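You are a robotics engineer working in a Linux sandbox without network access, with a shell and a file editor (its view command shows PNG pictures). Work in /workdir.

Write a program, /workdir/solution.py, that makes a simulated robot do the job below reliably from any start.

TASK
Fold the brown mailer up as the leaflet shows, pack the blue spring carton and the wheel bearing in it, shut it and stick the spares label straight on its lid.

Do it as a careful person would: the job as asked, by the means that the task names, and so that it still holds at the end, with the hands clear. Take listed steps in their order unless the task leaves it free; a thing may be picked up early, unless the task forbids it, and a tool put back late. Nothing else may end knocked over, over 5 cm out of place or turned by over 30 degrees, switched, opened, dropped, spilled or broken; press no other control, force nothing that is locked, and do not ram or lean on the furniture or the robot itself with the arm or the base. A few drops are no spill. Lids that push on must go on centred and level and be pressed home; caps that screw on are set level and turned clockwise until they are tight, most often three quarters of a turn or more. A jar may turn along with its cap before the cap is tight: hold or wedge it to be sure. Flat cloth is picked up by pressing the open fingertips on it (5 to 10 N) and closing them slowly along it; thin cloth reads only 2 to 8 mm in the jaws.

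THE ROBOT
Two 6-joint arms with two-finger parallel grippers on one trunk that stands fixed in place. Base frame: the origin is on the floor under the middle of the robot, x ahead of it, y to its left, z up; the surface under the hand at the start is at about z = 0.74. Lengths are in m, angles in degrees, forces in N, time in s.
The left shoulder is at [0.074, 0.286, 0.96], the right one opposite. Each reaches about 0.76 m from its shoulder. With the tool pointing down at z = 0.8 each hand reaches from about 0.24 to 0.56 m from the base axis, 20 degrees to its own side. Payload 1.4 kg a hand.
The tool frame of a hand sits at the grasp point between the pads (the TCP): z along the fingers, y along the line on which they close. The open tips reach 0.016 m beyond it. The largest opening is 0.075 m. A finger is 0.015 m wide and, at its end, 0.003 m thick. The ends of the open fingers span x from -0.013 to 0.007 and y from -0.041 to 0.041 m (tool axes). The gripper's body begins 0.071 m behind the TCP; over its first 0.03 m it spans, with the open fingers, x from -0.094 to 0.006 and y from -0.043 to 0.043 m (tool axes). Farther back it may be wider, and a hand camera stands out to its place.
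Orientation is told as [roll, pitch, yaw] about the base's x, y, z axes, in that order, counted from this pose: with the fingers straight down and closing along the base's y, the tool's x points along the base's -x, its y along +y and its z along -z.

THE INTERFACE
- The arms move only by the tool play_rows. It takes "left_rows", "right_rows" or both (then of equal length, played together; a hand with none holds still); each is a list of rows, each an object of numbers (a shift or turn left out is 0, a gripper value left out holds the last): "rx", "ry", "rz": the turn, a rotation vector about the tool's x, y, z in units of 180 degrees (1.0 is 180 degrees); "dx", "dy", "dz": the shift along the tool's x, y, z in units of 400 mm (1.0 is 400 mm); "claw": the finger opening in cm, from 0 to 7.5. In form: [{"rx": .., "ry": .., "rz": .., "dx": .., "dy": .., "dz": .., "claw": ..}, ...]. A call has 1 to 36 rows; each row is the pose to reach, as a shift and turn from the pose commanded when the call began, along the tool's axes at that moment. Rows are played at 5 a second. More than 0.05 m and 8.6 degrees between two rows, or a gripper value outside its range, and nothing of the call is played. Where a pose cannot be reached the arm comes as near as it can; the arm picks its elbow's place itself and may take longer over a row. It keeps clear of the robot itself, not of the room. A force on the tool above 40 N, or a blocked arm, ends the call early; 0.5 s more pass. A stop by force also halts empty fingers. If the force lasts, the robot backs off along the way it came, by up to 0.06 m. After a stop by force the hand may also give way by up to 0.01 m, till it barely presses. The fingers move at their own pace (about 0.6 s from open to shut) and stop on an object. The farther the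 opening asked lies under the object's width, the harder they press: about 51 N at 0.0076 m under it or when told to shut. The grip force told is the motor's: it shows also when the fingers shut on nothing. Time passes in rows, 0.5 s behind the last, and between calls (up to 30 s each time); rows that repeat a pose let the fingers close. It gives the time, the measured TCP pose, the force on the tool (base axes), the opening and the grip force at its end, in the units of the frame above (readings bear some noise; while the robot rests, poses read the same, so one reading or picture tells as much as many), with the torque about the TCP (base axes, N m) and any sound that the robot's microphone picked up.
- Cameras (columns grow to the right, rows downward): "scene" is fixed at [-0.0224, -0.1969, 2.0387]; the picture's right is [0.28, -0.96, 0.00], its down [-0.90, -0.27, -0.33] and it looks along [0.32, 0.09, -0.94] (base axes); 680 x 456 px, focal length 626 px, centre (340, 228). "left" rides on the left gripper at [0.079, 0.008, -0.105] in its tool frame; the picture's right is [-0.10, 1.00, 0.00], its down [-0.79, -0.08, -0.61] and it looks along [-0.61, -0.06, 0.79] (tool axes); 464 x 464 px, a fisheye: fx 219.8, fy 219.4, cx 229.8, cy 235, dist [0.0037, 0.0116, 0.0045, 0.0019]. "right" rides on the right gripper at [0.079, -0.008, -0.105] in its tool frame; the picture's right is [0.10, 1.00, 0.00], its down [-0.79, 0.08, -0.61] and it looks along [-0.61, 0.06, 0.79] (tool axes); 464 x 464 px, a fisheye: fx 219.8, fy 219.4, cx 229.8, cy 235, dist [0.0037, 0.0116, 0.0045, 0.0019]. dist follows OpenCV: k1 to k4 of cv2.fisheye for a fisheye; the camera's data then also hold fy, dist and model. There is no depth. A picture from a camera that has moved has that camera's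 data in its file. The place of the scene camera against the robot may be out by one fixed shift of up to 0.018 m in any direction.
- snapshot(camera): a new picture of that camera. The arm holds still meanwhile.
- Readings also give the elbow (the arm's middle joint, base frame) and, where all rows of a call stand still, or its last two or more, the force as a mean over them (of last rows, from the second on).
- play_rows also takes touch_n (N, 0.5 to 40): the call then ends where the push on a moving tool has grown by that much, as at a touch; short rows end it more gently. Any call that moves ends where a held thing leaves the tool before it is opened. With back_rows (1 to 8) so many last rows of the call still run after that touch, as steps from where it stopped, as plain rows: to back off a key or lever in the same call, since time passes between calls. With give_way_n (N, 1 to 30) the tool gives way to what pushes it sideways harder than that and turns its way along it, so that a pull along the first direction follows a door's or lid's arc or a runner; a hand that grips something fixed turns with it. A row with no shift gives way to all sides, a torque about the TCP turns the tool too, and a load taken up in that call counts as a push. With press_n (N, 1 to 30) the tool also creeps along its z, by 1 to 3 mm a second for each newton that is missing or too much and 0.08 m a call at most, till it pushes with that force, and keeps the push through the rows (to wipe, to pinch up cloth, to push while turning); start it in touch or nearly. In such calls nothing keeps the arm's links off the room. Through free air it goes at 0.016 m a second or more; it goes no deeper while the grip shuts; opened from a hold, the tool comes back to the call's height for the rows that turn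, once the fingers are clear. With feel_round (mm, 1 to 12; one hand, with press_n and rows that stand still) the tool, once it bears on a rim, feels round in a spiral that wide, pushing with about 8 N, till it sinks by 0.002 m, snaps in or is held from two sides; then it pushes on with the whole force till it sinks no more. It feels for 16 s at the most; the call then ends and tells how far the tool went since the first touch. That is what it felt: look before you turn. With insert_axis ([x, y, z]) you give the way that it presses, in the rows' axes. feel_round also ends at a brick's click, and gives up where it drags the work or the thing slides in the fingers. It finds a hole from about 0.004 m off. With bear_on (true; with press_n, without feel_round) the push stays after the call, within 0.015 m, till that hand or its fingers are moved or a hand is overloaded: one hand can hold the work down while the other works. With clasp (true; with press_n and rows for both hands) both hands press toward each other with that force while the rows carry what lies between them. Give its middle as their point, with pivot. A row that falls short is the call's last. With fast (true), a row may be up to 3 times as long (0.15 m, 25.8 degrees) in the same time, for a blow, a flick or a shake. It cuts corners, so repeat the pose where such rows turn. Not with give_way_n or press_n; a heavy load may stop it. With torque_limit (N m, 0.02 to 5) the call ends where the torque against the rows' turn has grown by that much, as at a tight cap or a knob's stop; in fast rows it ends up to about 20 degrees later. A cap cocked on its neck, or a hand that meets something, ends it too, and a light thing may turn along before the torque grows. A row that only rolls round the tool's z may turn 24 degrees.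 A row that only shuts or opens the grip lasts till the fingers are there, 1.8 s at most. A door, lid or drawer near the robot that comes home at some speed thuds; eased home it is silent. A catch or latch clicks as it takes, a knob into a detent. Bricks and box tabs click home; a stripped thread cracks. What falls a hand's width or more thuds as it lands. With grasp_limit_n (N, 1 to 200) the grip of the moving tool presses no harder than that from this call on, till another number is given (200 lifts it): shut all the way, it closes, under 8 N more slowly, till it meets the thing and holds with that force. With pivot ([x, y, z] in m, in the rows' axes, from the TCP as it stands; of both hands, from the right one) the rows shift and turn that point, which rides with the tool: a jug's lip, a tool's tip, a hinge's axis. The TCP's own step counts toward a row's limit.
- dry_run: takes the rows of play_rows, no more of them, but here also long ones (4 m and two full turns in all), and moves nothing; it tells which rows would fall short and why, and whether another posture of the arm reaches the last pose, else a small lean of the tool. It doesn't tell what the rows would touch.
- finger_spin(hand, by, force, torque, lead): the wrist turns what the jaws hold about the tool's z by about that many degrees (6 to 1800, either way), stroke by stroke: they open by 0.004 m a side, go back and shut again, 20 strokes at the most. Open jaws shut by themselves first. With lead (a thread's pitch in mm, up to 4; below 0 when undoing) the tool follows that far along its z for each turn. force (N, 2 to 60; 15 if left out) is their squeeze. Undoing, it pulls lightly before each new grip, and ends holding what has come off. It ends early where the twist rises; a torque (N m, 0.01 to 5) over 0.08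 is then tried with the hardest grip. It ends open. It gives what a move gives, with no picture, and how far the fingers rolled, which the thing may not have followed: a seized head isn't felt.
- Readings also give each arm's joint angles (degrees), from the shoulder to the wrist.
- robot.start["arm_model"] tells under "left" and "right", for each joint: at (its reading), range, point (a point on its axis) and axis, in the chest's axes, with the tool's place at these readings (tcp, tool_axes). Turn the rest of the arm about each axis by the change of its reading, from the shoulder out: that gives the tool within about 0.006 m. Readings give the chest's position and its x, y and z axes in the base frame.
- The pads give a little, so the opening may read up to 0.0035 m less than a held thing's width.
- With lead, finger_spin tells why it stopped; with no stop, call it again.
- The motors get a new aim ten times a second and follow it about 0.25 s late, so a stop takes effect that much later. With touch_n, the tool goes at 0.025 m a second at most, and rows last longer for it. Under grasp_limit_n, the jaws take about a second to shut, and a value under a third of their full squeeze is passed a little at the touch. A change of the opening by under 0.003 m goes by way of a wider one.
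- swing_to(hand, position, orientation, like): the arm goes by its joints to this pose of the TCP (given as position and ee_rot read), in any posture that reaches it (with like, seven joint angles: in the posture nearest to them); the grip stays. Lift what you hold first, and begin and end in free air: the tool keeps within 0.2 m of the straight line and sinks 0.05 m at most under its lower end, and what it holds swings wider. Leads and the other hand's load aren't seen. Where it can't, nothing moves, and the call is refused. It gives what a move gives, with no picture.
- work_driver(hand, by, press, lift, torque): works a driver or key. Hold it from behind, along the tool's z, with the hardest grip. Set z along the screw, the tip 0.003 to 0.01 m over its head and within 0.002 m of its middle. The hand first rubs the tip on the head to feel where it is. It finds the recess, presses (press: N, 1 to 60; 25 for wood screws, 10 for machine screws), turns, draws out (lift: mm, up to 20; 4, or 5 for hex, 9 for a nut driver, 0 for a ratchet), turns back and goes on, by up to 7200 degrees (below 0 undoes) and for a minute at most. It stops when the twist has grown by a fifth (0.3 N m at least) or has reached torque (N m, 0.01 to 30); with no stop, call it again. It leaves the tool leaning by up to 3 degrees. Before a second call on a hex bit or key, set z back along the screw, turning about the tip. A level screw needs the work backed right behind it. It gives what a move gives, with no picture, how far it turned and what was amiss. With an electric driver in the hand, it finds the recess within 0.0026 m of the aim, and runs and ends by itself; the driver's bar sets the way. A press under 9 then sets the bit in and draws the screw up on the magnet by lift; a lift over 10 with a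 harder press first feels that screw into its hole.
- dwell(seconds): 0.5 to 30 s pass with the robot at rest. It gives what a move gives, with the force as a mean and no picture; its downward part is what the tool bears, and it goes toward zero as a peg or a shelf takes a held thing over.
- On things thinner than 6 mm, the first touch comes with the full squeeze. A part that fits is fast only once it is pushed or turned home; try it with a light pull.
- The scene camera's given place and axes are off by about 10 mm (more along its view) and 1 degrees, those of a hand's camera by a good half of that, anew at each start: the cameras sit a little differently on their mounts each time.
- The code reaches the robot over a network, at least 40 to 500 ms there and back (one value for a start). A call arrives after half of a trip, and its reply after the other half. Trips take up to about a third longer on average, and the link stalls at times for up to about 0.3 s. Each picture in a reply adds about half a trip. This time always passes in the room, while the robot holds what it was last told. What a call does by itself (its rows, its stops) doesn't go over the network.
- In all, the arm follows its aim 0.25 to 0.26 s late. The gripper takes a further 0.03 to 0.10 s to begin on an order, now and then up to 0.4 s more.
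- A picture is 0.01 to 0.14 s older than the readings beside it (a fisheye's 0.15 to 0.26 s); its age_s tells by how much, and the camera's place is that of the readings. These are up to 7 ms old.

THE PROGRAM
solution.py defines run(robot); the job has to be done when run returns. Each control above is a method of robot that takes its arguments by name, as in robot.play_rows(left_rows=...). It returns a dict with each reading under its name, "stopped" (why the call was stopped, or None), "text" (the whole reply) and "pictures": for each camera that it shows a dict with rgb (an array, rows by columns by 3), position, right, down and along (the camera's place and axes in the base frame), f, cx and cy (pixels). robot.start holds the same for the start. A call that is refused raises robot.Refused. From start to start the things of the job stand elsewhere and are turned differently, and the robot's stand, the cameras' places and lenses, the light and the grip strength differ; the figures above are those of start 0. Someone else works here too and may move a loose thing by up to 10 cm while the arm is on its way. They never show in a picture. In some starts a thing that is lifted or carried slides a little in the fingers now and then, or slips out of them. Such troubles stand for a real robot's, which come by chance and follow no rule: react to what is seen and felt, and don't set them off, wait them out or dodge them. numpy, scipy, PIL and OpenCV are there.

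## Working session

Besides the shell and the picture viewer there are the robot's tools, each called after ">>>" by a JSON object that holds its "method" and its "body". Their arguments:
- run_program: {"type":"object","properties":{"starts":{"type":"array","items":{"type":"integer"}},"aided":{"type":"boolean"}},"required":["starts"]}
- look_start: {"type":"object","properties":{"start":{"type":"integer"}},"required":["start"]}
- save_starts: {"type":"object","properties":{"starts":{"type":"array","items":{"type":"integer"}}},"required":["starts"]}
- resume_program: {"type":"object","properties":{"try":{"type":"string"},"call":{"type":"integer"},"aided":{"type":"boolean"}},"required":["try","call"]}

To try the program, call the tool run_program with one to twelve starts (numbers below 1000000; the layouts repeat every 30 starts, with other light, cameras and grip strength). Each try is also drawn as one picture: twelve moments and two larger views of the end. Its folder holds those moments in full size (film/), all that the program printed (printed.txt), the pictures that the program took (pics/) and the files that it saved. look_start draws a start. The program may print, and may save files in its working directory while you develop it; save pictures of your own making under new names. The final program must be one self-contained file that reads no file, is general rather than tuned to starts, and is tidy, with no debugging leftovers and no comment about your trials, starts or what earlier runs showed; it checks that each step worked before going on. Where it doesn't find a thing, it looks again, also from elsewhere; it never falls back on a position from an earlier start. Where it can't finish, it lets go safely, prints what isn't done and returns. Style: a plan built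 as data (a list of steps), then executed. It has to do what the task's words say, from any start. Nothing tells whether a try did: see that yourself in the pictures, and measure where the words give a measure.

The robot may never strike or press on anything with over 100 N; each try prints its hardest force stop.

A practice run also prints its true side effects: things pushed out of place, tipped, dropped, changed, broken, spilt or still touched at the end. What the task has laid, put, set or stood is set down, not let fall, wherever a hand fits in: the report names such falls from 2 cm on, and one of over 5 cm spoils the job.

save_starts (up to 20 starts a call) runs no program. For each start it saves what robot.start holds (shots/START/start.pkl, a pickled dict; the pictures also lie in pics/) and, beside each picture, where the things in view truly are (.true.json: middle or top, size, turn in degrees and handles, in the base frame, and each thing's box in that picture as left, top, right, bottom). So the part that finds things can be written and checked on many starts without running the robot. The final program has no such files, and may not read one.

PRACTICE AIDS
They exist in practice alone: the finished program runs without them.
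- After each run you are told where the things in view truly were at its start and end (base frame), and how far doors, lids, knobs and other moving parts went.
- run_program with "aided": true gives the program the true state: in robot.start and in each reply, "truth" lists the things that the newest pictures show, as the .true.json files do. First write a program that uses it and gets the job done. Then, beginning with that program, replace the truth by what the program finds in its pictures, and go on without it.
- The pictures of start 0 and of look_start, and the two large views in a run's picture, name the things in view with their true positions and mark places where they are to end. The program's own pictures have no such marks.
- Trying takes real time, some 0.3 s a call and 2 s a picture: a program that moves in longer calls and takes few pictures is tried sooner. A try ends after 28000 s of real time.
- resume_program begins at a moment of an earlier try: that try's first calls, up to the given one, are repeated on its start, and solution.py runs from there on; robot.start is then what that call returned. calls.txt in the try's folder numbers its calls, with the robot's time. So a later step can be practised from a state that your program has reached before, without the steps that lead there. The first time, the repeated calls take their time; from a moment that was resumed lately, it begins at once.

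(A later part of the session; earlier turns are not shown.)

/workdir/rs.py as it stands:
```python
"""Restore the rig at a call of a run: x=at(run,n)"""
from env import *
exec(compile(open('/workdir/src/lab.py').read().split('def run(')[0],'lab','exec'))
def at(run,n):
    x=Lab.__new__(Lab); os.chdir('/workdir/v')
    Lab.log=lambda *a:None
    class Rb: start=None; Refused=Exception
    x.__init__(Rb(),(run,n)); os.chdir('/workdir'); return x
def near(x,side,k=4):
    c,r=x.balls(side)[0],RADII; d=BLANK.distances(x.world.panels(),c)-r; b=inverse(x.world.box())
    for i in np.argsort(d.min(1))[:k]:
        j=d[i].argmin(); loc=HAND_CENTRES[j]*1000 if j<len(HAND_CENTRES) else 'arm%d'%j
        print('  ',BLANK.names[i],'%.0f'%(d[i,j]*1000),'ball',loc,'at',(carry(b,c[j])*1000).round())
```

```bash
cd /workdir && cat src/job.py
```

```text
# ----------------------------------------------------------- folding the tray

SIDE_PLACES = {"right": [(x, y, yaw) for y in (0.16, 0.18, 0.13, 0.2) for x in (0.42, 0.4, 0.44) for yaw in (-90, -84, -97)],
               "left": [(x, y, yaw) for y in (0.04, 0.07, 0.01, 0.1) for x in (0.42, 0.44, 0.4) for yaw in (-88, -82, -95)]}
HOLDS = {"right": Stance("left", "tuck flap", -1, 30, 35, 45), "left": Stance("right", "right outer wall", -1, -38, -20)}
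FRONT_HOLDS = [Stance("left", "front wall", -1, pitch, along) for along in (-55, -35) for pitch in (-35, -25, -45)]
PRISING_TILTS = (-4.3, -5.8, -3.0, -7.0)
TILT_SPINS = (0, 14, 26)
BACK_WAYS = [(Stance("left", "tuck flap", 1, pitch, along), slant) for along in (-30, -15, 0) for pitch in (-38, -33)
             for slant in ((0, -32, 40), (10, -36, 40))]
TILT, HAND_OVER, WALL_BEND, EAR_BEND = 48.0, 95.0, 148.0, 167.0


def arc_lag(wall):
    return float(np.interp(wall, (0, 40, HAND_OVER, WALL_BEND), (LOWEST, 20, 4, 0)))


class Tray(Opening):
    """Standing the four walls up and locking them."""

    def stands(self, name, least):
        return self.world.fold(name) >= least

    def pick_up(self, name, *sides):
        """Raise a flat flap far enough for the fingers to take it."""
        stance = need(self.pick_up_way(self.world.box(), name, sides), f"no hand can get at the {name}")
        self.park(other(stance.side))
        tilts = cycle(PRISING_TILTS)
        tilt = next(tilts)
        for attempt in range(6):
            if self.stands(name, 7.5):
                self.scoop(stance)
            elif not self.prise(stance, tilt, min(17 + 2 * attempt, 22)):
                tilt = next(tilts)
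            self.inspect(stance.side, name)
            if self.stands(name, RAISED):
                return

    def drag(self):
        """Draw the blank to its station by the tuck flap."""
        stance, path = need(self.drag_way(self.world.box(), self.station), "the tuck flap is out of reach")
        self.park("right")
        site, _ = self.grasp(stance)
        there = Site(self.station, stance)
        self.move("left", [Site(raised(p, 3), stance).on(50) for p in (site.box, *path)] + [there.on(80), there.on(45)], 0.015, 5)
        self.world.put_box(*self.station[:2, 3], heading(self.station), 0.008, 3)
        self.release(there, 45)
        self.expect({stance.name: 38}, 4)
        self.find_mailer("left")

    def front_way(self, box, least=0.002):
        def judge(stance, least):
            return self.margin(stance.side, Site(box, stance).bend_path(LOWEST, WALL_BEND), None, least)

        return self.choose(self.stances("front wall", (-25, -15, -32), (0, 30, -30)), judge, 0.018, least)

    def front_margin(self, box, least):
        """The room for what is left to do on the front wall, with the mailer at this place."""
        room = (1.0, "")
        if not self.stands("front wall", 82):
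            self.front_way(box, least)
            room = self.chosen
        if not self.stands("front wall", RAISED):
            self.pick_up_way(box, "front wall", SIDES, 0.015, least)
            room = min(room, self.chosen)
        return room

    def raise_front(self):
        """Bend the front wall far over and wait, so that it springs back to upright."""
        stance = need(self.front_way(self.world.box()), "no hand can get at the front wall")
        self.park(other(stance.side))
        site, angle = self.grasp(stance)
        self.bend(site, angle, WALL_BEND)
        self.dwell(30)
        self.bend(site, WALL_BEND, UPRIGHT, 1)
        self.release(site, UPRIGHT)
        self.expect({"front wall": UPRIGHT, "left front ear": -8, "right front ear": -8}, 4)
        self.world.loosen_box(0.004, 1.5)
        self.park(stance.side)
        self.inspect("scene", "front wall")

    def back_way(self, box, least=0.002):
        return self.choose(BACK_WAYS, lambda way, least: self.back_margin(box, *way, least), 0.015, least), self.chosen

    def back_margin(self, box, stance, slant, least):
        """The room for swinging the back wall up, with the mailer at this place."""
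        state = {"front wall": UPRIGHT}
        swing = [Site(box, stance).on(LOWEST, 74)] + [handle(box, stance, a, lag=arc_lag(a)) for a in steps(0, WALL_BEND, 37)]
        finger = assuming([floor_finger(box, *slant, 3, 9), floor_finger(box, *slant, 75)],
                          {**state, "back wall": HAND_OVER - 5, "lid": 7, "tuck flap": 5})
        return self.worst(least, lambda: self.margin("left", assuming(swing, state), None, least), lambda: self.margin(
            "right", finger, self.balls_at("left", handle(box, stance, HAND_OVER, lag=arc_lag(HAND_OVER))), least))

    def raise_back(self):
        """Swing the lid over by its tuck flap, while the other hand keeps the floor down at first."""
        def arc(wall, along=0.0, across=0.0):
            cos, sin = cos_sin(wall)
            return handle(self.held_box, stance, wall, (along * cos - across * sin, along * sin + across * cos), arc_lag(wall))

        def finger(height, press=0.0):
            return floor_finger(self.world.box(), *slant, height, press)

        stance, slant = need(self.back_way(self.world.box())[0], "there is no room to raise the back wall")
        self.park("right")
        if self.stands("back wall", 12):
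            self.seize(stance, LOWEST)
        else:
            self.bend(*self.grasp(stance), LOWEST, 1)
        first = max(self.world.fold("back wall"), 0)
        self.go("right", finger(75))
        self.look("right")
        self.move("right", [finger(16)], 0.015)
        self.look("right")
        self.move("right", [finger(3), finger(3, 9)], 0.005, 2.5)
        self.move("left", [arc(a, 1.5, 1.5) for a in steps(first, HAND_OVER - 8, 6)] + [arc(HAND_OVER, -7, 1.8)], 0.015, rest=2)
        self.check_hold()
        self.expect({"back wall": HAND_OVER - 5, "lid": 7, "tuck flap": 5}, 4)
        self.move("right", [finger(3), finger(16), finger(75)], 0.02, rest=0)
        self.park("right")
        self.move("left", [arc(a, np.interp(a, (100, WALL_BEND), (-6, -1.5)), 1.4) for a in steps(HAND_OVER + 4, WALL_BEND, 6)], 0.015)
        self.check_hold()
        self.dwell(30)
        self.leave_back_wall()

    def leave_back_wall(self):
        """Let the back wall come upright, bend the tuck flap to where it is handy, and let go."""
        box, stance = self.held_box, self.holder
        self.move("left", [handle(box, stance, a, (0, -1.5), np.interp(a, (86, WALL_BEND), (20, 0))) for a in steps(WALL_BEND, 86, 6)], 0.02)
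        self.move("left", [handle(box, stance, 86, (0, -7), lag) for lag in (20, 35, 50, 68)], 0.012, rest=4)
        self.move("left", [handle(box, stance, 85, (0, -7), 42), handle(box, stance, 85, lag=42)], 0.015)
        self.move("left", [self.shifted("left", 0, 0, 36), self.shifted("left", 0, 45)], 0.012)
        self.holder = None
        self.expect({"back wall": 81, "lid": 2, "tuck flap": 33, "left back ear": -1, "right back ear": -1}, 5)
        self.world.loosen_box(0.005, 2)
        self.park("left")
        self.inspect("scene", "back wall")

    def side_margin(self, side, box, least):
        """The room for the work on one side, with the mailer at this place."""
        stance, ears = HOLDS[side], {f"{side} front ear": 88, f"{side} back ear": 88}
        state = {"back wall": UPRIGHT, "lid": 0, "tuck flap": 45}
        mate = self.balls_at(stance.side, holding(box, stance))
        return self.worst(
            least, lambda: self.fits([box]), lambda: self.margin(stance.side, [holding(box, stance, 6)], None, least),
            lambda: max(self.tilt_margin(side, box, spin, least) for spin in TILT_SPINS),
            lambda: self.margin(side, self.sweep_path(box, f"{side} back ear", STICKS["back ear"][0], EAR_BEND, state), mate, least),
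            lambda: self.margin(side, self.sweep_path(box, f"{side} front ear", STICKS["front ear"][0], EAR_BEND, state), None, least),
            lambda: self.margin(side, assuming(Roll(box, side).outline(), {**state, **ears}), mate, least))

    def tilt_margin(self, side, box, spin, least):
        box = box @ frame(turn(UP, -SIGN[side] * spin))
        spots = assuming([holding(tipped(box, side, TILT), HOLDS[side])], {f"{side} outer wall": TILT})
        return min(self.fits([box]), self.margin(HOLDS[side].side, spots, None, least))

    def front_hold(self, goal):
        """How the left hand can take the front wall, slide the mailer to the goal and hold it there."""
        def judge(stance, least):
            spots = [Site(box, stance).on(UPRIGHT, 74, claw=SCOOP_GAP), holding(box, stance, 6), holding(blend(box, goal, 0.5), stance)]
            return self.margin("left", spots + [holding(goal, stance, 9)], None, least)

        box = self.world.box()
        return need(self.choose(FRONT_HOLDS, judge, 0.008, -0.004), "the left hand can't get at the front wall")

    def present(self, side):
        """Slide the mailer to where the hands can work on one of its sides."""
        goal = need(self.choose([placed(*p) for p in SIDE_PLACES[side]], lambda box, least: self.side_margin(side, box, least), 0.0105, 0),
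                    f"there is no room to fold the {side} side")
        self.hold(self.front_hold(goal) if side == "right" else HOLDS[side])
        self.shift_box(goal)
        self.places[side] = goal

    def fold_ear(self, side, end):
        if (side, end) == ("right", "front"):
            self.hold(self.front_hold(self.world.box()))
            self.hold_down(9)
        else:
            self.hold(HOLDS[side])
        self.sweep(side, f"{side} {end} ear", STICKS[f"{end} ear"][0], EAR_BEND, 1.4)

    def crease_side(self, side):
        """Tip the mailer over onto a side flap, which then stays raised enough for a finger."""
        self.hold(HOLDS[side])
        self.park(side)
        stance, box = self.holder, self.held_box
        spin = self.choose(TILT_SPINS, lambda spin, least: self.tilt_margin(side, box, spin, least), 0.012, -1)
        turned = box @ frame(turn(UP, -SIGN[side] * spin))
        spots = [holding(box, stance), holding(turned, stance)] + [holding(tipped(turned, side, a), stance) for a in steps(0, TILT, 10)]
        for spot in spots[2:]:
            spot.force = -2.5 * UP
        self.move(stance.side, spots, 0.02, rest=6)
        self.move(stance.side, spots[::-1], 0.02, rest=0)
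        self.expect({f"{side} outer wall": settled(TILT - 5)}, 6)
        self.world.loosen_box(0.005, 2)
        self.steady()

    def roll_side(self, side):
        """Stand a side wall up, roll it over the ears and pinch it till its tabs catch in the floor."""
        self.hold(HOLDS[side])
        self.hold_down(7, 86)
        curled = self.curl(side) > 45
        roll = self.straddle_side(side) if curled else self.lift_side(side)
        self.insist(side, roll.down(1 if curled else 3), 0.01, 4, rest=1)
        for _ in range(3):
            if self.pinch_side(side, roll):
                break
        self.insist(side, roll.leaving(), 0.015, rest=0, grasp_limit_n=200)
        self.expect(dict(zip(roll.names, (*ROLLED, 90, 90))), 2)
        self.inspect(side, roll.names[0])

    def curl(self, side):
        return self.world.fold(f"{side} wall top") + self.world.fold(f"{side} inner wall")

    def is_rolled(self, side):
        return self.stands(f"{side} outer wall", 80) and self.curl(side) > 160

    def lift_side(self, side):
        """Push a straight side flap upright from below, then bend its upper half over with the upper finger."""
        name, self.clicks = f"{side} outer wall", 0
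        self.arrive(side, lambda: Roll(self.world.box(), side).under(self.world.fold(name), self.world.fold(name), 152, 0))
        roll, flap = Roll(self.world.box(), side), self.world.fold(name)
        if flap < 10:
            raise Fail(f"the {name} lies too flat")
        low = max(flap - 9, 4)
        self.move(side, [roll.under(low, flap, 142, 0), roll.under(low, flap, 118, 0), roll.under(flap + 10, flap)], 0.012)
        self.move(side, [roll.under(a, flap) for a in steps(flap + 10, 70, 12)], 0.012)
        self.move(side, roll.opening(), 0.012, rest=2)
        self.hold_down(7, 91)
        self.insist(side, roll.over(), 0.01, rest=1)
        return roll

    def straddle_side(self, side):
        """Take a side flap that has sprung open again between the open fingers, and push it upright."""
        name = f"{side} outer wall"
        self.arrive(side, lambda: Roll(self.world.box(), side).behind(self.world.fold(name), 55))
        roll = Roll(self.world.box(), side)
        self.hold_down(7, 91)
        self.insist(side, [roll.behind(a) for a in steps(self.world.fold(name), 80, 12)] + roll.over()[-1:], 0.01, rest=1)
        return roll

    def pinch_side(self, side, roll):
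        """Pinch a rolled wall flat, then push it down in a lighter grip, so that its tabs catch; tells whether it went flat."""
        rise = np.clip(PINCH_HEIGHT - 1000 * (carry(self.tool(side), (0.004, 0, TIP))[2] - TABLE), -2, 8)
        self.insist(side, roll.shutting(rise)[:-1], 0.01, grasp_limit_n=45)
        self.insist(side, roll.shutting(rise)[-1:], 0.01, rest=9)
        if not self.holds_wall(side):
            return False
        width, slack, pushes = 1000 * self.gap(side), -0.2, 0
        self.insist(side, [roll.seating(rise, None, (3, -7))], 0.006, rest=2)
        self.insist(side, [roll.seating(rise, width + 4.5, (3, -7))], rest=3, grasp_limit_n=12)
        for _ in range(7):
            if self.clicks >= 2 or pushes == 3:
                break
            self.insist(side, [roll.seating(rise, width + 4.5)], 0.01, rest=2)
            self.insist(side, [roll.seating(rise, width + slack)], rest=7)
            loose, tight = 1000 * self.gap(side) > width + 1.0, self.squeeze(side) > 18
            slack += 0.3 * (tight - loose)
            if not loose and not tight:
                pushes += 1
                self.insist(side, [roll.seating(rise, None, (1.5, -10 - 0.5 * self.squeeze(side)))], 0.005, rest=3)
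        self.insist(side, [roll.seating(rise, 17, (0, -3))], 0.01, rest=4)
        return True

    def latch_side(self, side):
        """Press on top of a rolled wall till both its tabs have clicked home; while they don't, pinch it anew."""
        for attempt in range(4):
            if attempt:
                self.inspect(side, f"{side} outer wall")
                self.roll_side(side)
            if self.clicks < 2 and self.is_rolled(side):
                self.press_wall(side)
            if self.clicks >= 2:
                self.finished.add(side)
                self.expect({**dict(zip(side_panels(side), (*ROLLED, 90, 90))), "front wall": 87}, 0.7)
                self.world.locked.update(side_panels(side), ["front wall"])
                return
        raise Fail("no click was heard")

    def press_wall(self, side):
        self.hold(HOLDS[side])
        roll = Roll(self.world.box(), side)
        if apart(self.tool(side), roll.topping(20).pose)[0] > 0.06:
            self.arrive(side, lambda: Roll(self.world.box(), side).topping(30))
            roll = Roll(self.world.box(), side)
        self.move(side, [roll.topping(20), roll.topping(12)], 0.02, rest=3)
        for press in (7, 10):
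            if self.clicks < 2:
                self.move(side, [roll.topping(0), roll.topping(0, press)], 0.005, rest=3)
        self.move(side, [roll.topping(0), roll.topping(30)], 0.015)
```

```bash
cd /workdir && cat src/rig.py && cat src/lab.py | head -170
```

```text
# ---------------------------------------------------------- moving the hands

class Spot:
    """Where a hand is to be, what it pushes with there, how far it is open, and how the mailer then is."""

    def __init__(self, pose, point=(0, 0, TIP), force=(0, 0, 0), claw=None, box=None, folds=None, touch=()):
        self.pose, self.point, self.force = pose, np.asarray(point, float), np.asarray(force, float)
        self.claw, self.box, self.folds, self.touch = claw, box, folds or {}, touch


def other(side):
    return SIDES[1 - SIDES.index(side)]


class Rig:
    """The two arms and the cameras, commanded in true places."""

    def __init__(self, robot):
        self.robot, self.reply = robot, robot.start
        self.world = World(robot.start)
        self.aim = {s: self.joints(s) for s in SIDES}
        self.things, self.clicks = {}, 0
        self.whites = {camera: np.full(3, 255.0) for camera in robot.start["pictures"]}
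        self.holder = self.held_box = self.load = self.station = self.label = None
        self.finished, self.places = set(), {}

    def joints(self, side):
        return self.world.chains[side].solve(tool_reading(self.reply, side))

    def tool(self, side):
        return self.world.true_tool(side, self.joints(side))

    def gap(self, side):
        return self.reply[side + "_finger_gap"]

    def squeeze(self, side):
        return self.reply[side + "_gripper_force"]

    def command(self, side, spot, q=None):
        """Joint aims that put the hand on the spot, leaning into the spot's force."""
        q = self.world.readings_for(side, spot.pose) if q is None else q
        wrench = np.r_[spot.force, np.cross(spot.pose[:3, :3] @ spot.point, spot.force)]
        return q + np.degrees(self.world.chains[side].jacobian(q)[1].T @ wrench / STIFFNESS)

    def balls(self, side, q=None, gap=None, aim=None):
        """An arm's balls where they truly are, and where the robot's own guard takes them to be."""
        chain, gap = self.world.chains[side], self.gap(side) if gap is None else gap
        q, aim = (self.joints(side), self.aim[side]) if q is None else (q, q if aim is None else aim)
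        return arm_balls(chain, q, self.world.true_tool(side, q), gap), arm_balls(chain, aim, chain.forward(aim), gap)

    def room(self, balls, mate, panels, touch=None):
        """The least distance from an arm to anything else, and to what.

        At work (touch names the panels that the fingers may meet) the table and the fingers need less of it.
        """
        centres = balls[0]
        card, table = BLANK.distances(panels, centres) - RADII, centres[:, 2] - RADII - TABLE
        if touch is not None:
            lying = panels[:, 2, 2] > 0.995
            card += 0.012 * (lying[:, None] | IS_FINGER)
            card[np.outer(lying | [name in touch for name in BLANK.names], IS_FINGER)] = 1.0
            table = table[~IS_FINGER] + 0.012
        gaps = dict(zip(BLANK.names, card.min(1)), table=table.min(), trunk=min((trunk_distance(c) - RADII)[:-4].min() for c in balls))
        gaps.update({b.name: (b.distance(centres) - RADII + 0.012 * IS_FINGER * (b.name in (touch or ()))).min()
                     for b in self.things.values()})
        if mate is not None:
            gaps["other arm"] = min((cdist(own, others) - radii[:, None] - radii).min()
                                    for own, others, radii in zip(balls, mate, (RADII + 0.002, WIDE_RADII)))
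        return min((gap, name) for name, gap in gaps.items())

    def reach(self, side, spot):
        """How well the joints allow a spot, a degree counting as 2 mm, and what limits it."""
        chain, q = self.world.chains[side], self.world.readings_for(side, spot.pose)
        aim = self.command(side, spot, q) if spot.force.any() else q
        slack = np.minimum(chain.slack(q), chain.slack(aim)) - (0, 0, 12, 0, 10, 0)
        stretch = min(chain.spare(q), chain.spare(aim)) - 0.007
        return min((slack.min() * 0.002, f"joint {slack.argmin() + 1}"), (stretch, "full stretch")), q, aim

    def margin(self, side, spots, mate=None, least=-1.0):
        """How well a hand can work at these spots (m of room), and what limits it; gives up below least."""
        worst, gap, chain, postures = (1.0, ""), 0.03, self.world.chains[side], []
        for spot in spots:
            limit, q, aim = self.reach(side, spot)
            worst = min(worst, limit)
            postures.append((q, aim))
            if worst[0] < least:
                return worst
        for spot, (q, aim) in zip(spots, postures):
            gap = gap if spot.claw is None else spot.claw
            panels = self.world.supposing(spot.box, spot.folds)
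            worst = min(worst, self.room(self.balls(side, q, gap, aim), mate, panels, spot.touch),
                        ((0.115 - apart(chain.forward(q), chain.forward(aim))[0]) / 2, "softness"))
            if worst[0] < least:
                break
        return worst

    def rows(self, side, aims, step, swing, by_joints=False):
        """Rows through joint aims (each with its opening), at most step (m) and swing (degrees) apart."""
        chain, q, out = self.world.chains[side], self.aim[side], []
        for goal, claw in aims:
            goal = np.clip(goal, chain.limits[:, 0] + 1, chain.limits[:, 1] - 1)
            pose, end = chain.forward(q), chain.forward(goal)
            count = max(1, int(np.ceil(max(np.divide(apart(pose, end), (step, swing))))))
            while True:
                shares = np.arange(1, count + 1) / count
                poses = [chain.forward(q + s * (goal - q)) if by_joints else blend(pose, end, s) for s in shares]
                if all(d < min(0.049, 1.2 * step) and a < 8.4 for d, a in map(apart, [pose] + poses, poses)):
                    break
                count += 1
            out += [(p, claw) for p in poses]
            q = goal
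        return out

    def play(self, paths, rest=1, **options):
        """Play rows for one hand or both; tells whether all of them were reached."""
        count = max(map(len, paths.values())) + rest
        paths = {s: rows + rows[-1:] * (count - len(rows)) for s, rows in paths.items()}
        for first in range(0, count, 36):
            call = {}
            for side, rows in paths.items():
                call[side + "_rows"] = []
                for pose, claw in rows[first:first + 36]:
                    change = inverse(self.world.chains[side].forward(self.aim[side])) @ pose
                    values = (*change[:3, 3] / 0.4, *rotvec(change[:3, :3]) / np.pi)
                    row = dict(zip(("dx", "dy", "dz", "rx", "ry", "rz"), map(float, values)))
                    call[side + "_rows"].append(row if claw is None else {**row, "claw": float(claw) * 100})
            aims = {s: self.world.chains[s].solve(rows[first:first + 36][-1][0]) for s, rows in paths.items()}
            if not self.heed(self.robot.play_rows(**call, **options), aims):
                return False
        return True

    def heed(self, reply, aims):
        """Take in a reply. A stop makes both hands forget their aims, so the one that stood still gets its own back."""
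        still = {s: q for s, q in self.aim.items() if s not in aims}
        short = [s for s in SIDES if reply["stopped"] or any(k.startswith(s + " hand out of reach") for k in reply)]
        self.reply, self.clicks = reply, self.clicks + reply.get("heard", "").count("click")
        self.aim.update({**aims, **{s: self.joints(s) for s in short}})
        if reply["stopped"] and len(still) == 1 and self.holder and self.holder.side in still:
            self.play({s: self.rows(s, [(q, None)], 0.02, 5) for s, q in still.items()}, 0)
        return not short

    def dwell(self, seconds):
        self.heed(self.robot.dwell(seconds=seconds), {})

    def path(self, side, spots, step=0.03, swing=7.0):
        return self.rows(side, [(self.command(side, s), s.claw) for s in spots], step, swing)

    def move(self, side, spots, step=0.03, swing=7.0, rest=1, **options):
        return self.play({side: self.path(side, spots, step, swing)}, rest, **options)

    def trace(self, side, spots, lead=(0, 0, 0)):
        """Go through spots one by one, aiming ahead by a lead that grows with how far the hand falls short."""
        for spot in spots:
            ahead = copy(spot)
            ahead.pose = frame(None, lead) @ spot.pose
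            self.move(side, [ahead], 0.006, 3, 2)
            lead = np.clip(lead + 0.6 * (carry(spot.pose, spot.point) - carry(self.tool(side), spot.point)), -0.01, 0.01)
        return lead

    def route(self, side, goal, gap, clear):
        """Joint postures that lead a hand through free air to the goal, or None."""
        chain, start = self.world.chains[side], self.joints(side)
        mate, panels = self.balls(other(side)), self.world.panels()

        def room(q):
            return self.room(self.balls(side, q, gap), mate, panels)[0]

        ends = [(chain.forward(q), room(q)) for q in (start, goal)]

        def free(a, b):
            for share in np.linspace(0, 1, int(np.abs(b - a).max() / 3) + 2)[1:]:
                q = a + share * (b - a)
                need = min(clear, *(r - 0.002 + 0.25 * apart(pose, chain.forward(q))[0] for pose, r in ends))
                if room(q) < need:
                    return False
            return True

        def lifted(q, lift, draw, aside=0.0):
            pose = chain.forward(q)
            q = chain.solve(frame(None, (0, -SIGN[side] * aside, lift) - draw * pose[:3, 2]) @ pose)
            return np.clip(q, chain.limits[:, 0] + 4, chain.limits[:, 1] - 4)

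        if free(start, goal):
            return [goal]
        ways = [*product((0.0, 0.04, 0.09, 0.16, 0.24), (0.0, 0.05, 0.11)), (0.0, 0.0, 0.1), (0.04, 0.0, 0.1)]
        outs = [q for q in (lifted(start, *w) for w in ways) if free(start, q)]
        ins = [q for q in (lifted(goal, *w) for w in ways) if free(q, goal)]
        home = chain.solve(parking(side))
        for via in ([], [lifted((start + home) / 2, 0.1, 0)], [home]):
            for legs in sorted(([a, *via, b] for a in outs for b in ins),
                               key=lambda legs: np.abs(np.diff([start, *legs, goal], axis=0)).sum())[:60]:
                if all(map(free, legs, legs[1:])):
                    return legs + [goal]
        return None

    def travel(self, side, spot, rest=2, **options):
        """Take a hand to a spot through free air."""
        gap = max(self.gap(side), spot.claw or 0)
        for clear in (0.03, 0.014, 0.005):
            legs = self.route(side, self.command(side, spot), gap, clear)
            if legs:
                return self.play({side: self.rows(side, [(q, spot.claw) for q in legs], 0.04, 8.0, True)}, rest, **options)
        return False

    def shoot(self, camera):
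        shot = Shot(self.robot.snapshot(camera=camera)["pictures"][camera], camera, self.world)
        self.world.arrive(shot)
        return self.prepare(shot)

    def prepare(self, shot):
        """Give a picture its true place and its white, and rule out the arms in it."""
        shot.pose = self.world.camera(shot)
        for side in SIDES:
            chain, (centres, _) = self.world.chains[side], self.balls(side)
            shot.hide(centres, RADII + (0.001 if side == shot.camera else 0.01))
            shot.hide(np.linspace(centres[-1], chain.points[1], 7), np.full(7, 0.055))
        if self.whites[shot.camera].max() > 240:
            self.whites[shot.camera] = min(self.whites[shot.camera], shot.table_colour(), key=np.sum)
        shot.balance(self.whites[shot.camera])
        return shot


def parking(side):
    return frame(attitude(-40 * SIGN[side], -15, 0), (0.33, -0.5 * SIGN[side], 0.96))


import os, pickle, re, sys
START = int(re.search(r'start(\d+)', os.getcwd()).group(1)) if re.search(r'start(\d+)', os.getcwd()) else 0
V = START // 30
L, R = SIDES
TOE = (0.005, 0, TIP)
def cs(a): return np.cos(np.radians(a)), np.sin(np.radians(a))
def brief(o):
    if hasattr(o, 'shape'): return '(%.2f %.2f %.0f)' % (*o[:2, 3], heading(o)) if o.shape == (4, 4) else o
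    return '(' + ' '.join(str(brief(k)) for k in o) + ')' if isinstance(o, tuple) else o
class Spy:
    def __init__(s, robot, lab): s.r, s.lab, s.start, s.Refused = robot, lab, robot.start, robot.Refused
    def __getattr__(s, name):
        def call(**kw):
            s.lab.save(); r = getattr(s.r, name)(**kw); s.lab.n += 1
            if name != 'dry_run': s.lab.log(name, r)
            if 'truth' in r: s.lab.truth = {t['name']: t for t in r['truth']}
            return r
        return call
class Lab(Job):
    def __init__(s, robot, resume=None):
        s.n = s.clicks = 0; s.truth = {}; s.held = set(); s.feed = False; s.strict = 0
        if resume:
            run, n = resume; d = '/workdir/runs/%s/' % run; f = open(d + 'states.pkl', 'rb'); s.first = pickle.load(open(d + 'log.pkl', 'rb'))
            while True:
                d = pickle.load(f)
                if d['n'] == n: break
            s.world = World(s.first); s.world.__dict__.update({k: d[k] for k in ('x', 'cov', 'last_seen')})
            s.holder = d.get('holder') and Stance(*d['holder']); s.held_box = d.get('held_box'); s.aim, s.n, s.reply = d['aim'], d['n'], d['reply']; s.things = {k: Block(k, v[0]) for k, v in d['things'].items()}; s.__dict__.update({'finished': set(), 'places': {}, 'station': None, **d.get('more', {})}); s.load = d.get('load') and Load(*d['load']); s.label = d.get('label') and Stance(*d['label']); s.whites = {k: s.__dict__.get('whites', {}).get(k, np.full(3, 255.0)) for k in (*SIDES, 'scene')}
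            s.truth = {t['name']: t for t in s.reply.get('truth', [])}; s.world.locked = {n for k in SIDES if k in s.finished for n in side_panels(k) + ['front wall']}
        else:
            super().__init__(robot); s.first = robot.start
            s.truth = {t['name']: t for t in robot.start.get('truth', [])}
        s.robot = Spy(robot, s); s.log('start', s.first)
    def save(s):
        w = s.world
        with open('states.pkl', 'ab') as f: pickle.dump(dict(more={k: v for k, v in s.__dict__.items() if k in ('whites', 'station', 'finished', 'places', 'clicks', 'stage')}, load=s.load and tuple(s.load), label=s.label and tuple(s.label), holder=s.holder and tuple(s.holder), held_box=s.held_box, x=w.x, cov=w.cov, last_seen=w.last_seen, aim=s.aim, n=s.n, reply={k: v for k, v in s.reply.items() if k != 'pictures'}, things={k: (b.pose, b.size) for k, b in s.things.items()}), f)
        s.saved = 1
    def log(s, what, r):
        d = dict(r); d.update(what=what, n=s.n)
        with open('log.pkl', 'ab') as f: pickle.dump(d, f)
    def note(s, *a):
        with open('notes.txt', 'a') as f: print(' '.join(' '.join(map(str, (s.n, *a))).split()).replace('[ ', '['), file=f)
    def ang(s, name):
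        t = s.truth.get('brown mailer ' + name)
        return t['now'] if t else s.world.fold(name)
    def true_box(s):
        m = s.truth.get('brown mailer')
        if not m: return None
        A, B = [0j], [complex(*m['centre'][:2])]
        for n, p in (('front wall', (0, -56.5)), ('back wall', (0, 56.5)), ('left outer wall', (-93.3, 0)), ('right outer wall', (93.3, 0))):
            t = s.truth.get('brown mailer ' + n)
            if t: A.append(complex(*p) / 1000); B.append(complex(*t['pivot'][:2]))
        A, B = np.array(A), np.array(B); z = ((B - B.mean()) * np.conj(A - A.mean())).sum() + 0.008 * np.exp(1j * np.radians(m['yaw'])); z /= abs(z); o = B.mean() - z * A.mean()
        return o.real, o.imag, np.degrees(np.angle(z))
    def take_truth(s, force=False):
        w = s.world; b = s.true_box()
        for n in BLANK.names[1:]:
            if 'brown mailer ' + n in s.truth: w.put_fold(n, s.ang(n), 0.3)
        if b and (force or np.hypot(*(w.x[PART['box']][:2] - b[:2])) > 0.002 or abs(wrap(w.x[PART['box']][5] - b[2])) > 1): w.put_box(*b, 0.001, 0.4)
        for k, n in (('carton', 'blue spring carton'), ('bearing', 'wheel bearing')):
            if n in s.truth and k not in s.held: t = s.truth[n]; s.things[k] = Block(k, frame(turn(UP, t['yaw']), t['centre']))
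    def heed(s, r, aims):
        for k in r:
            if 'reach' in k or 'stopped ' in k: s.note('!!', k[:10], r[k][:60])
        if r['stopped']: s.why = r['stopped']
        return super().heed(r, aims)
    def play(s, paths, rest=1, tag=None, **kw):
        s.why = s.why if sys._getframe(1).f_code.co_name == 'heed' else ''; ok = super().play(paths, rest, **kw)
        f = sys._getframe(1)
        while f.f_code.co_name in ('move', 'slow', 'both', 'insist'): f = f.f_back
        if f.f_code.co_name != 'travel': tag = tag or f.f_code.co_name[:7]
        if s.feed: s.take_truth()
        if tag or not ok: s.state(tag, list(paths))
        if not ok and s.strict > 1 and 'held thing' not in s.why: raise Fail('short')
        return ok
    def move(s, side, spots, *a, **kw):
        m = s.margin(side, spots, s.balls(other(side)))
        if m[0] < 0.001: s.note('TIGHT', side[0], '%.0f' % (m[0] * 1000), m[1], sys._getframe(1).f_code.co_name)
        if m[0] < -0.004 and ('joint' in m[1] or 'stretch' in m[1]) and s.strict: raise Fail('reach')
        return super().move(side, spots, *a, **kw)
    def choose(s, options, *a, **kw):
        o = super().choose(options, *a, **kw); f = sys._getframe(1); names = []
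        while f: names.append(f.f_code.co_name); f = f.f_back
        if 'choose' not in names and 'goals' not in names and (o is not None or names[0] != 'next_push'): s.note('chose', names[0], '' if names[0] in ('next_push', 'drag_way') else brief(o), '%.0f %s' % (s.chosen[0] * 1000, s.chosen[1]))
        return o
    def see(s, name, shot, *a):
        ok = super().see(name, shot, *a); t = s.truth.get({'carton': 'blue spring carton', 'bearing': 'wheel bearing', 'feeder': 'spares label'}.get(name))
        if ok and t: P = s.things[name].pose; s.note('see', name, shot.camera[0], ((P[:2, 3] - t['centre'][:2]) * 1000).round(), '' if name == 'bearing' else '%.0f' % ((heading(P) - t['yaw'] + 90) % 180 - 90))
        else: s.note('see', name, shot.camera[0], brief(s.things[name].pose) if ok else 'NO')
        return ok
    def bring(s, pose):
        g = s.load.grip; super().bring(pose); s.note('regrip', (1000 * (inverse(g) @ s.load.grip)[:3, 3]).round())
    def dwell(s, t): super().dwell(t); s.state('dwell')
    def state(s, tag, sides=()):
        r, o, b = s.reply, [], inverse(s.world.box())
        for side in sides:
            o.append(side[0].upper() + str((carry(b @ s.tool(side), TOE) * 1000).round(0).astype(int)) + 'g%.0f/%.0f' % (r[side + '_finger_gap'] * 1000, r[side + '_gripper_force'])
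                     + 'F' + str((b[:3, :3] @ r.get(side + '_mean force', r[side + '_contact_force'])).round(0).astype(int)))
        seen = s.__dict__.setdefault('told', {})
        for n in BLANK.names[1:]:
            a = s.ang(n)
            if abs(a - seen.get(n, 0)) > 1.4: o.append('%s=%.0f' % (''.join(w[0] for w in n.split()), a)); seen[n] = a
        t = s.true_box()
        if t and (np.abs(np.subtract(t, seen.get('box', (0, 0, 0))) * (1000, 1000, 1.5)) > 2).any(): o.append('box %.0f %.0f %.0f' % (t[0] * 1000, t[1] * 1000, t[2])); seen['box'] = t
        if s.truth.get('brown mailer', {}).get('tilt', 0) > 1: o.append('tilt%d' % s.truth['brown mailer']['tilt'])
        for k in r:
            if 'sound' in k or 'heard' in k: o.append(str(r[k])[:60])
        s.note(tag, *o)
    def shoot(s, side):
        sh = super().shoot(side)
        if s.feed: s.take_truth()
        s.before = s.world.x.copy(); return sh
    def look(s, side, *a, **k):
        sh = super().look(side, *a, **k); w = s.world; o = []
        if side in SIDES:
            d = [(inverse(w.box(v)) @ w.true_tool(side, sh.joints, v, True))[:3, 3] for v in (s.before, w.x)]; o.append(((d[1] - d[0]) * 1000).round(0).astype(int))
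        if not s.feed and s.truth:
            t = s.true_box(); v = w.x[PART['box']]
            if t: o.append('dbox %.0f %.0f %.1f' % ((v[0] - t[0]) * 1000, (v[1] - t[1]) * 1000, wrap(v[5] - t[2])))
            o += ['%s%+.0f' % (''.join(k[0] for k in n.split()), w.fold(n) - s.ang(n)) for n in BLANK.names[1:] if abs(w.fold(n) - s.ang(n)) > 3.5]
        s.note('look', side[0], sh.fit.count, '%.2f %.0f' % (sh.fit.share, sh.fit.surprise), '' if sh.found else 'LOST', *o)
        return sh
    def slow(s, side, spots, step=0.005, swing=2.5, **kw): return s.move(side, spots, step, swing, **kw)
    def both(s, a, b, step=0.03, swing=7, **kw): return s.play({L: s.path(L, a, step, swing), R: s.path(R, b, step, swing)}, **kw)
    def up(s, side, dz, claw=None, back=0):
        T = s.tool(side); return Spot(frame(None, (dz * UP - back * T[:3, 2]) / 1000) @ T, claw=None if claw is None else claw / 1000)
def force_of(x, side, point=TOE):
    ch = x.world.chains[side]; q = x.joints(side); T, J = ch.jacobian(q); tau = np.radians(x.aim[side] - q) * STIFFNESS
    A = J[:3].T + np.cross(J[3:].T, T[:3, :3] @ point); W = 1 / np.array([.4, .6, .5, .08, .06, .06])
    return (x.world.box()[:3, :3].T @ np.linalg.lstsq(A * W[:, None], tau * W, rcond=None)[0]).round(1)
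_complete = complete
def complete(x, stage):
    x.stage = PLAN.index(stage) if stage in PLAN else -1
    if x.stage >= globals().get('STOP', 99): raise SystemExit
    return _complete(x, stage)
def job(x): execute(x, PLAN[x.__dict__.get('stage', 0):])
def run(robot):
    global print
    import traceback, builtins
    x = Lab(robot, RESUME(START) if 'RESUME' in globals() else None)
    print = lambda *a, **k: builtins.print(*a, **k) if k else x.note('##', 't%.0f' % x.reply['t'], *a)
    try: job(x)
    except SystemExit: pass
    except Fail as e: x.note('FAIL', e)
    except Exception: x.note('CRASH', traceback.format_exc()[-900:])
    x.look('scene'); x.state('end'); x.note('label', x.label_truth()); x.save()
_locate = locate
def locate(shot, looks, pose, *a, **k):
    f = _locate(shot, looks, pose, *a, **k); x = sys._getframe(1).f_locals.get('self')
    if x and looks.colour == 'pale':
        o = inverse(x.label_goal()) @ f.pose; x.note('label seen', (o[:2, 3] * 1000).round(), '%.1f agree %.2f score %.2f' % (heading(o), f.agreement, f.score), x.label_truth())
    return f
def label_truth(x):
    t, b = x.truth.get('spares label'), x.true_box()
    return t and b and 'true %s %.1f' % (((carry(inverse(placed(*b)), t['centre']) - LABEL_PLACE) * 1000).round(), wrap(t['yaw'] - b[2]))
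Lab.label_truth = label_truth
def lt(x,tag):
    x.shoot(R if tag in('in','shut','pull','laid') else 'scene' if tag=='end' else L); t=x.truth.get('spares label')
    if t: x.note('  L',tag,(carry(inverse(x.world.box()),t['centre'])*1000).round(),'yaw',round(wrap(t['yaw']-heading(x.world.box())),1),{k:v for k,v in t.items() if k not in('name','box','size','centre','yaw')})
Lab.lt=lt
```

```bash
cd /workdir && cat v/t50.py; cat sm.sh; grep -n "shut the lid" runs/056_start24/notes.txt | head
```

```text
"""true tip depths during the shut: python v/t50.py run first last"""
import sys; sys.path.insert(0,'/workdir')
from rs import *
run,a,b=sys.argv[1],int(sys.argv[2]),int(sys.argv[3])
L={d['n']:d for d in load(run) if d['what']!='start'}
src=run if len(sys.argv)<5 else sys.argv[4]
x=at(run,a); w=x.world; x.truth={t['name']:t for t in L[a]['truth']}; off=w.x[PART['box']][[0,1,5]]-x.true_box()
for n in range(a,b+1):
    d=L.get(n)
    if not d or d['what']!='play_rows': continue
    x.reply=d; x.truth={t['name']:t for t in d['truth']}; st=[x.ang(k) for k in ('back wall','lid','tuck flap')]; tb=np.array(x.true_box())
    T=inverse(placed(*(tb+off)))@x.tool(R); g=x.gap(R); up,along,over=np.exp(1j*np.radians(np.cumsum(st))); c=1.5j+59.2*up+109.3*along
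    f,k=[complex(p[1]-56.5,p[2]) for p in (1000*carry(T,(.004,s*g/2,TIP)) for s in (1,-1))]
    F,K=(f-c)/over,(c-k)/along
    print(n,np.round(st),'g%.0f/%.1f'%(g*1e3,x.squeeze(R)),'axis %.0f'%(90+np.angle(k-f,True)),'front d%.0f off%.0f'%(F.real,-F.imag-1.5),'back d%.0f off%.0f'%(K.real,K.imag-1.5),'box %.0f'%(tb[0]*1e3),np.round(d['right_contact_force']))
# summary of runs: sh sm.sh 044
for d in runs/$1_start*; do echo "== ${d#runs/} $(grep '##' $d/notes.txt | tail -1 | cut -d' ' -f1,3-9) | $(tail -1 $d/notes.txt | cut -c1-70)"; grep -h 'Trouble\|CRASH\|FAIL\|label seen\|!! .*\(force\|block\|row\)' $d/notes.txt | sed 's/## t[0-9]* Trouble while trying to/T:/' | cut -c1-130; grep '##' $d/notes.txt | cut -d' ' -f4- | uniq -c | awk '$1>1' | sed 's/^ */  x/'; done
482:447 ## t1021 shut the lid
502:469 ## t1060 Trouble while trying to shut the lid: the lid doesn't follow the fingers
508:474 ## t1073 shut the lid
529:491 ## t1102 Trouble while trying to shut the lid: the lid doesn't follow the fingers
535:496 ## t1115 shut the lid
555:512 ## t1143 Trouble while trying to shut the lid: the lid doesn't follow the fingers
561:517 ## t1157 shut the lid
585:535 ## t1190 Trouble while trying to shut the lid: the lid doesn't follow the fingers
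589:539 ## t1203 Not done: shut the lid; take the label; lay the label on the lid; press the label down; see that the label sits straight
```

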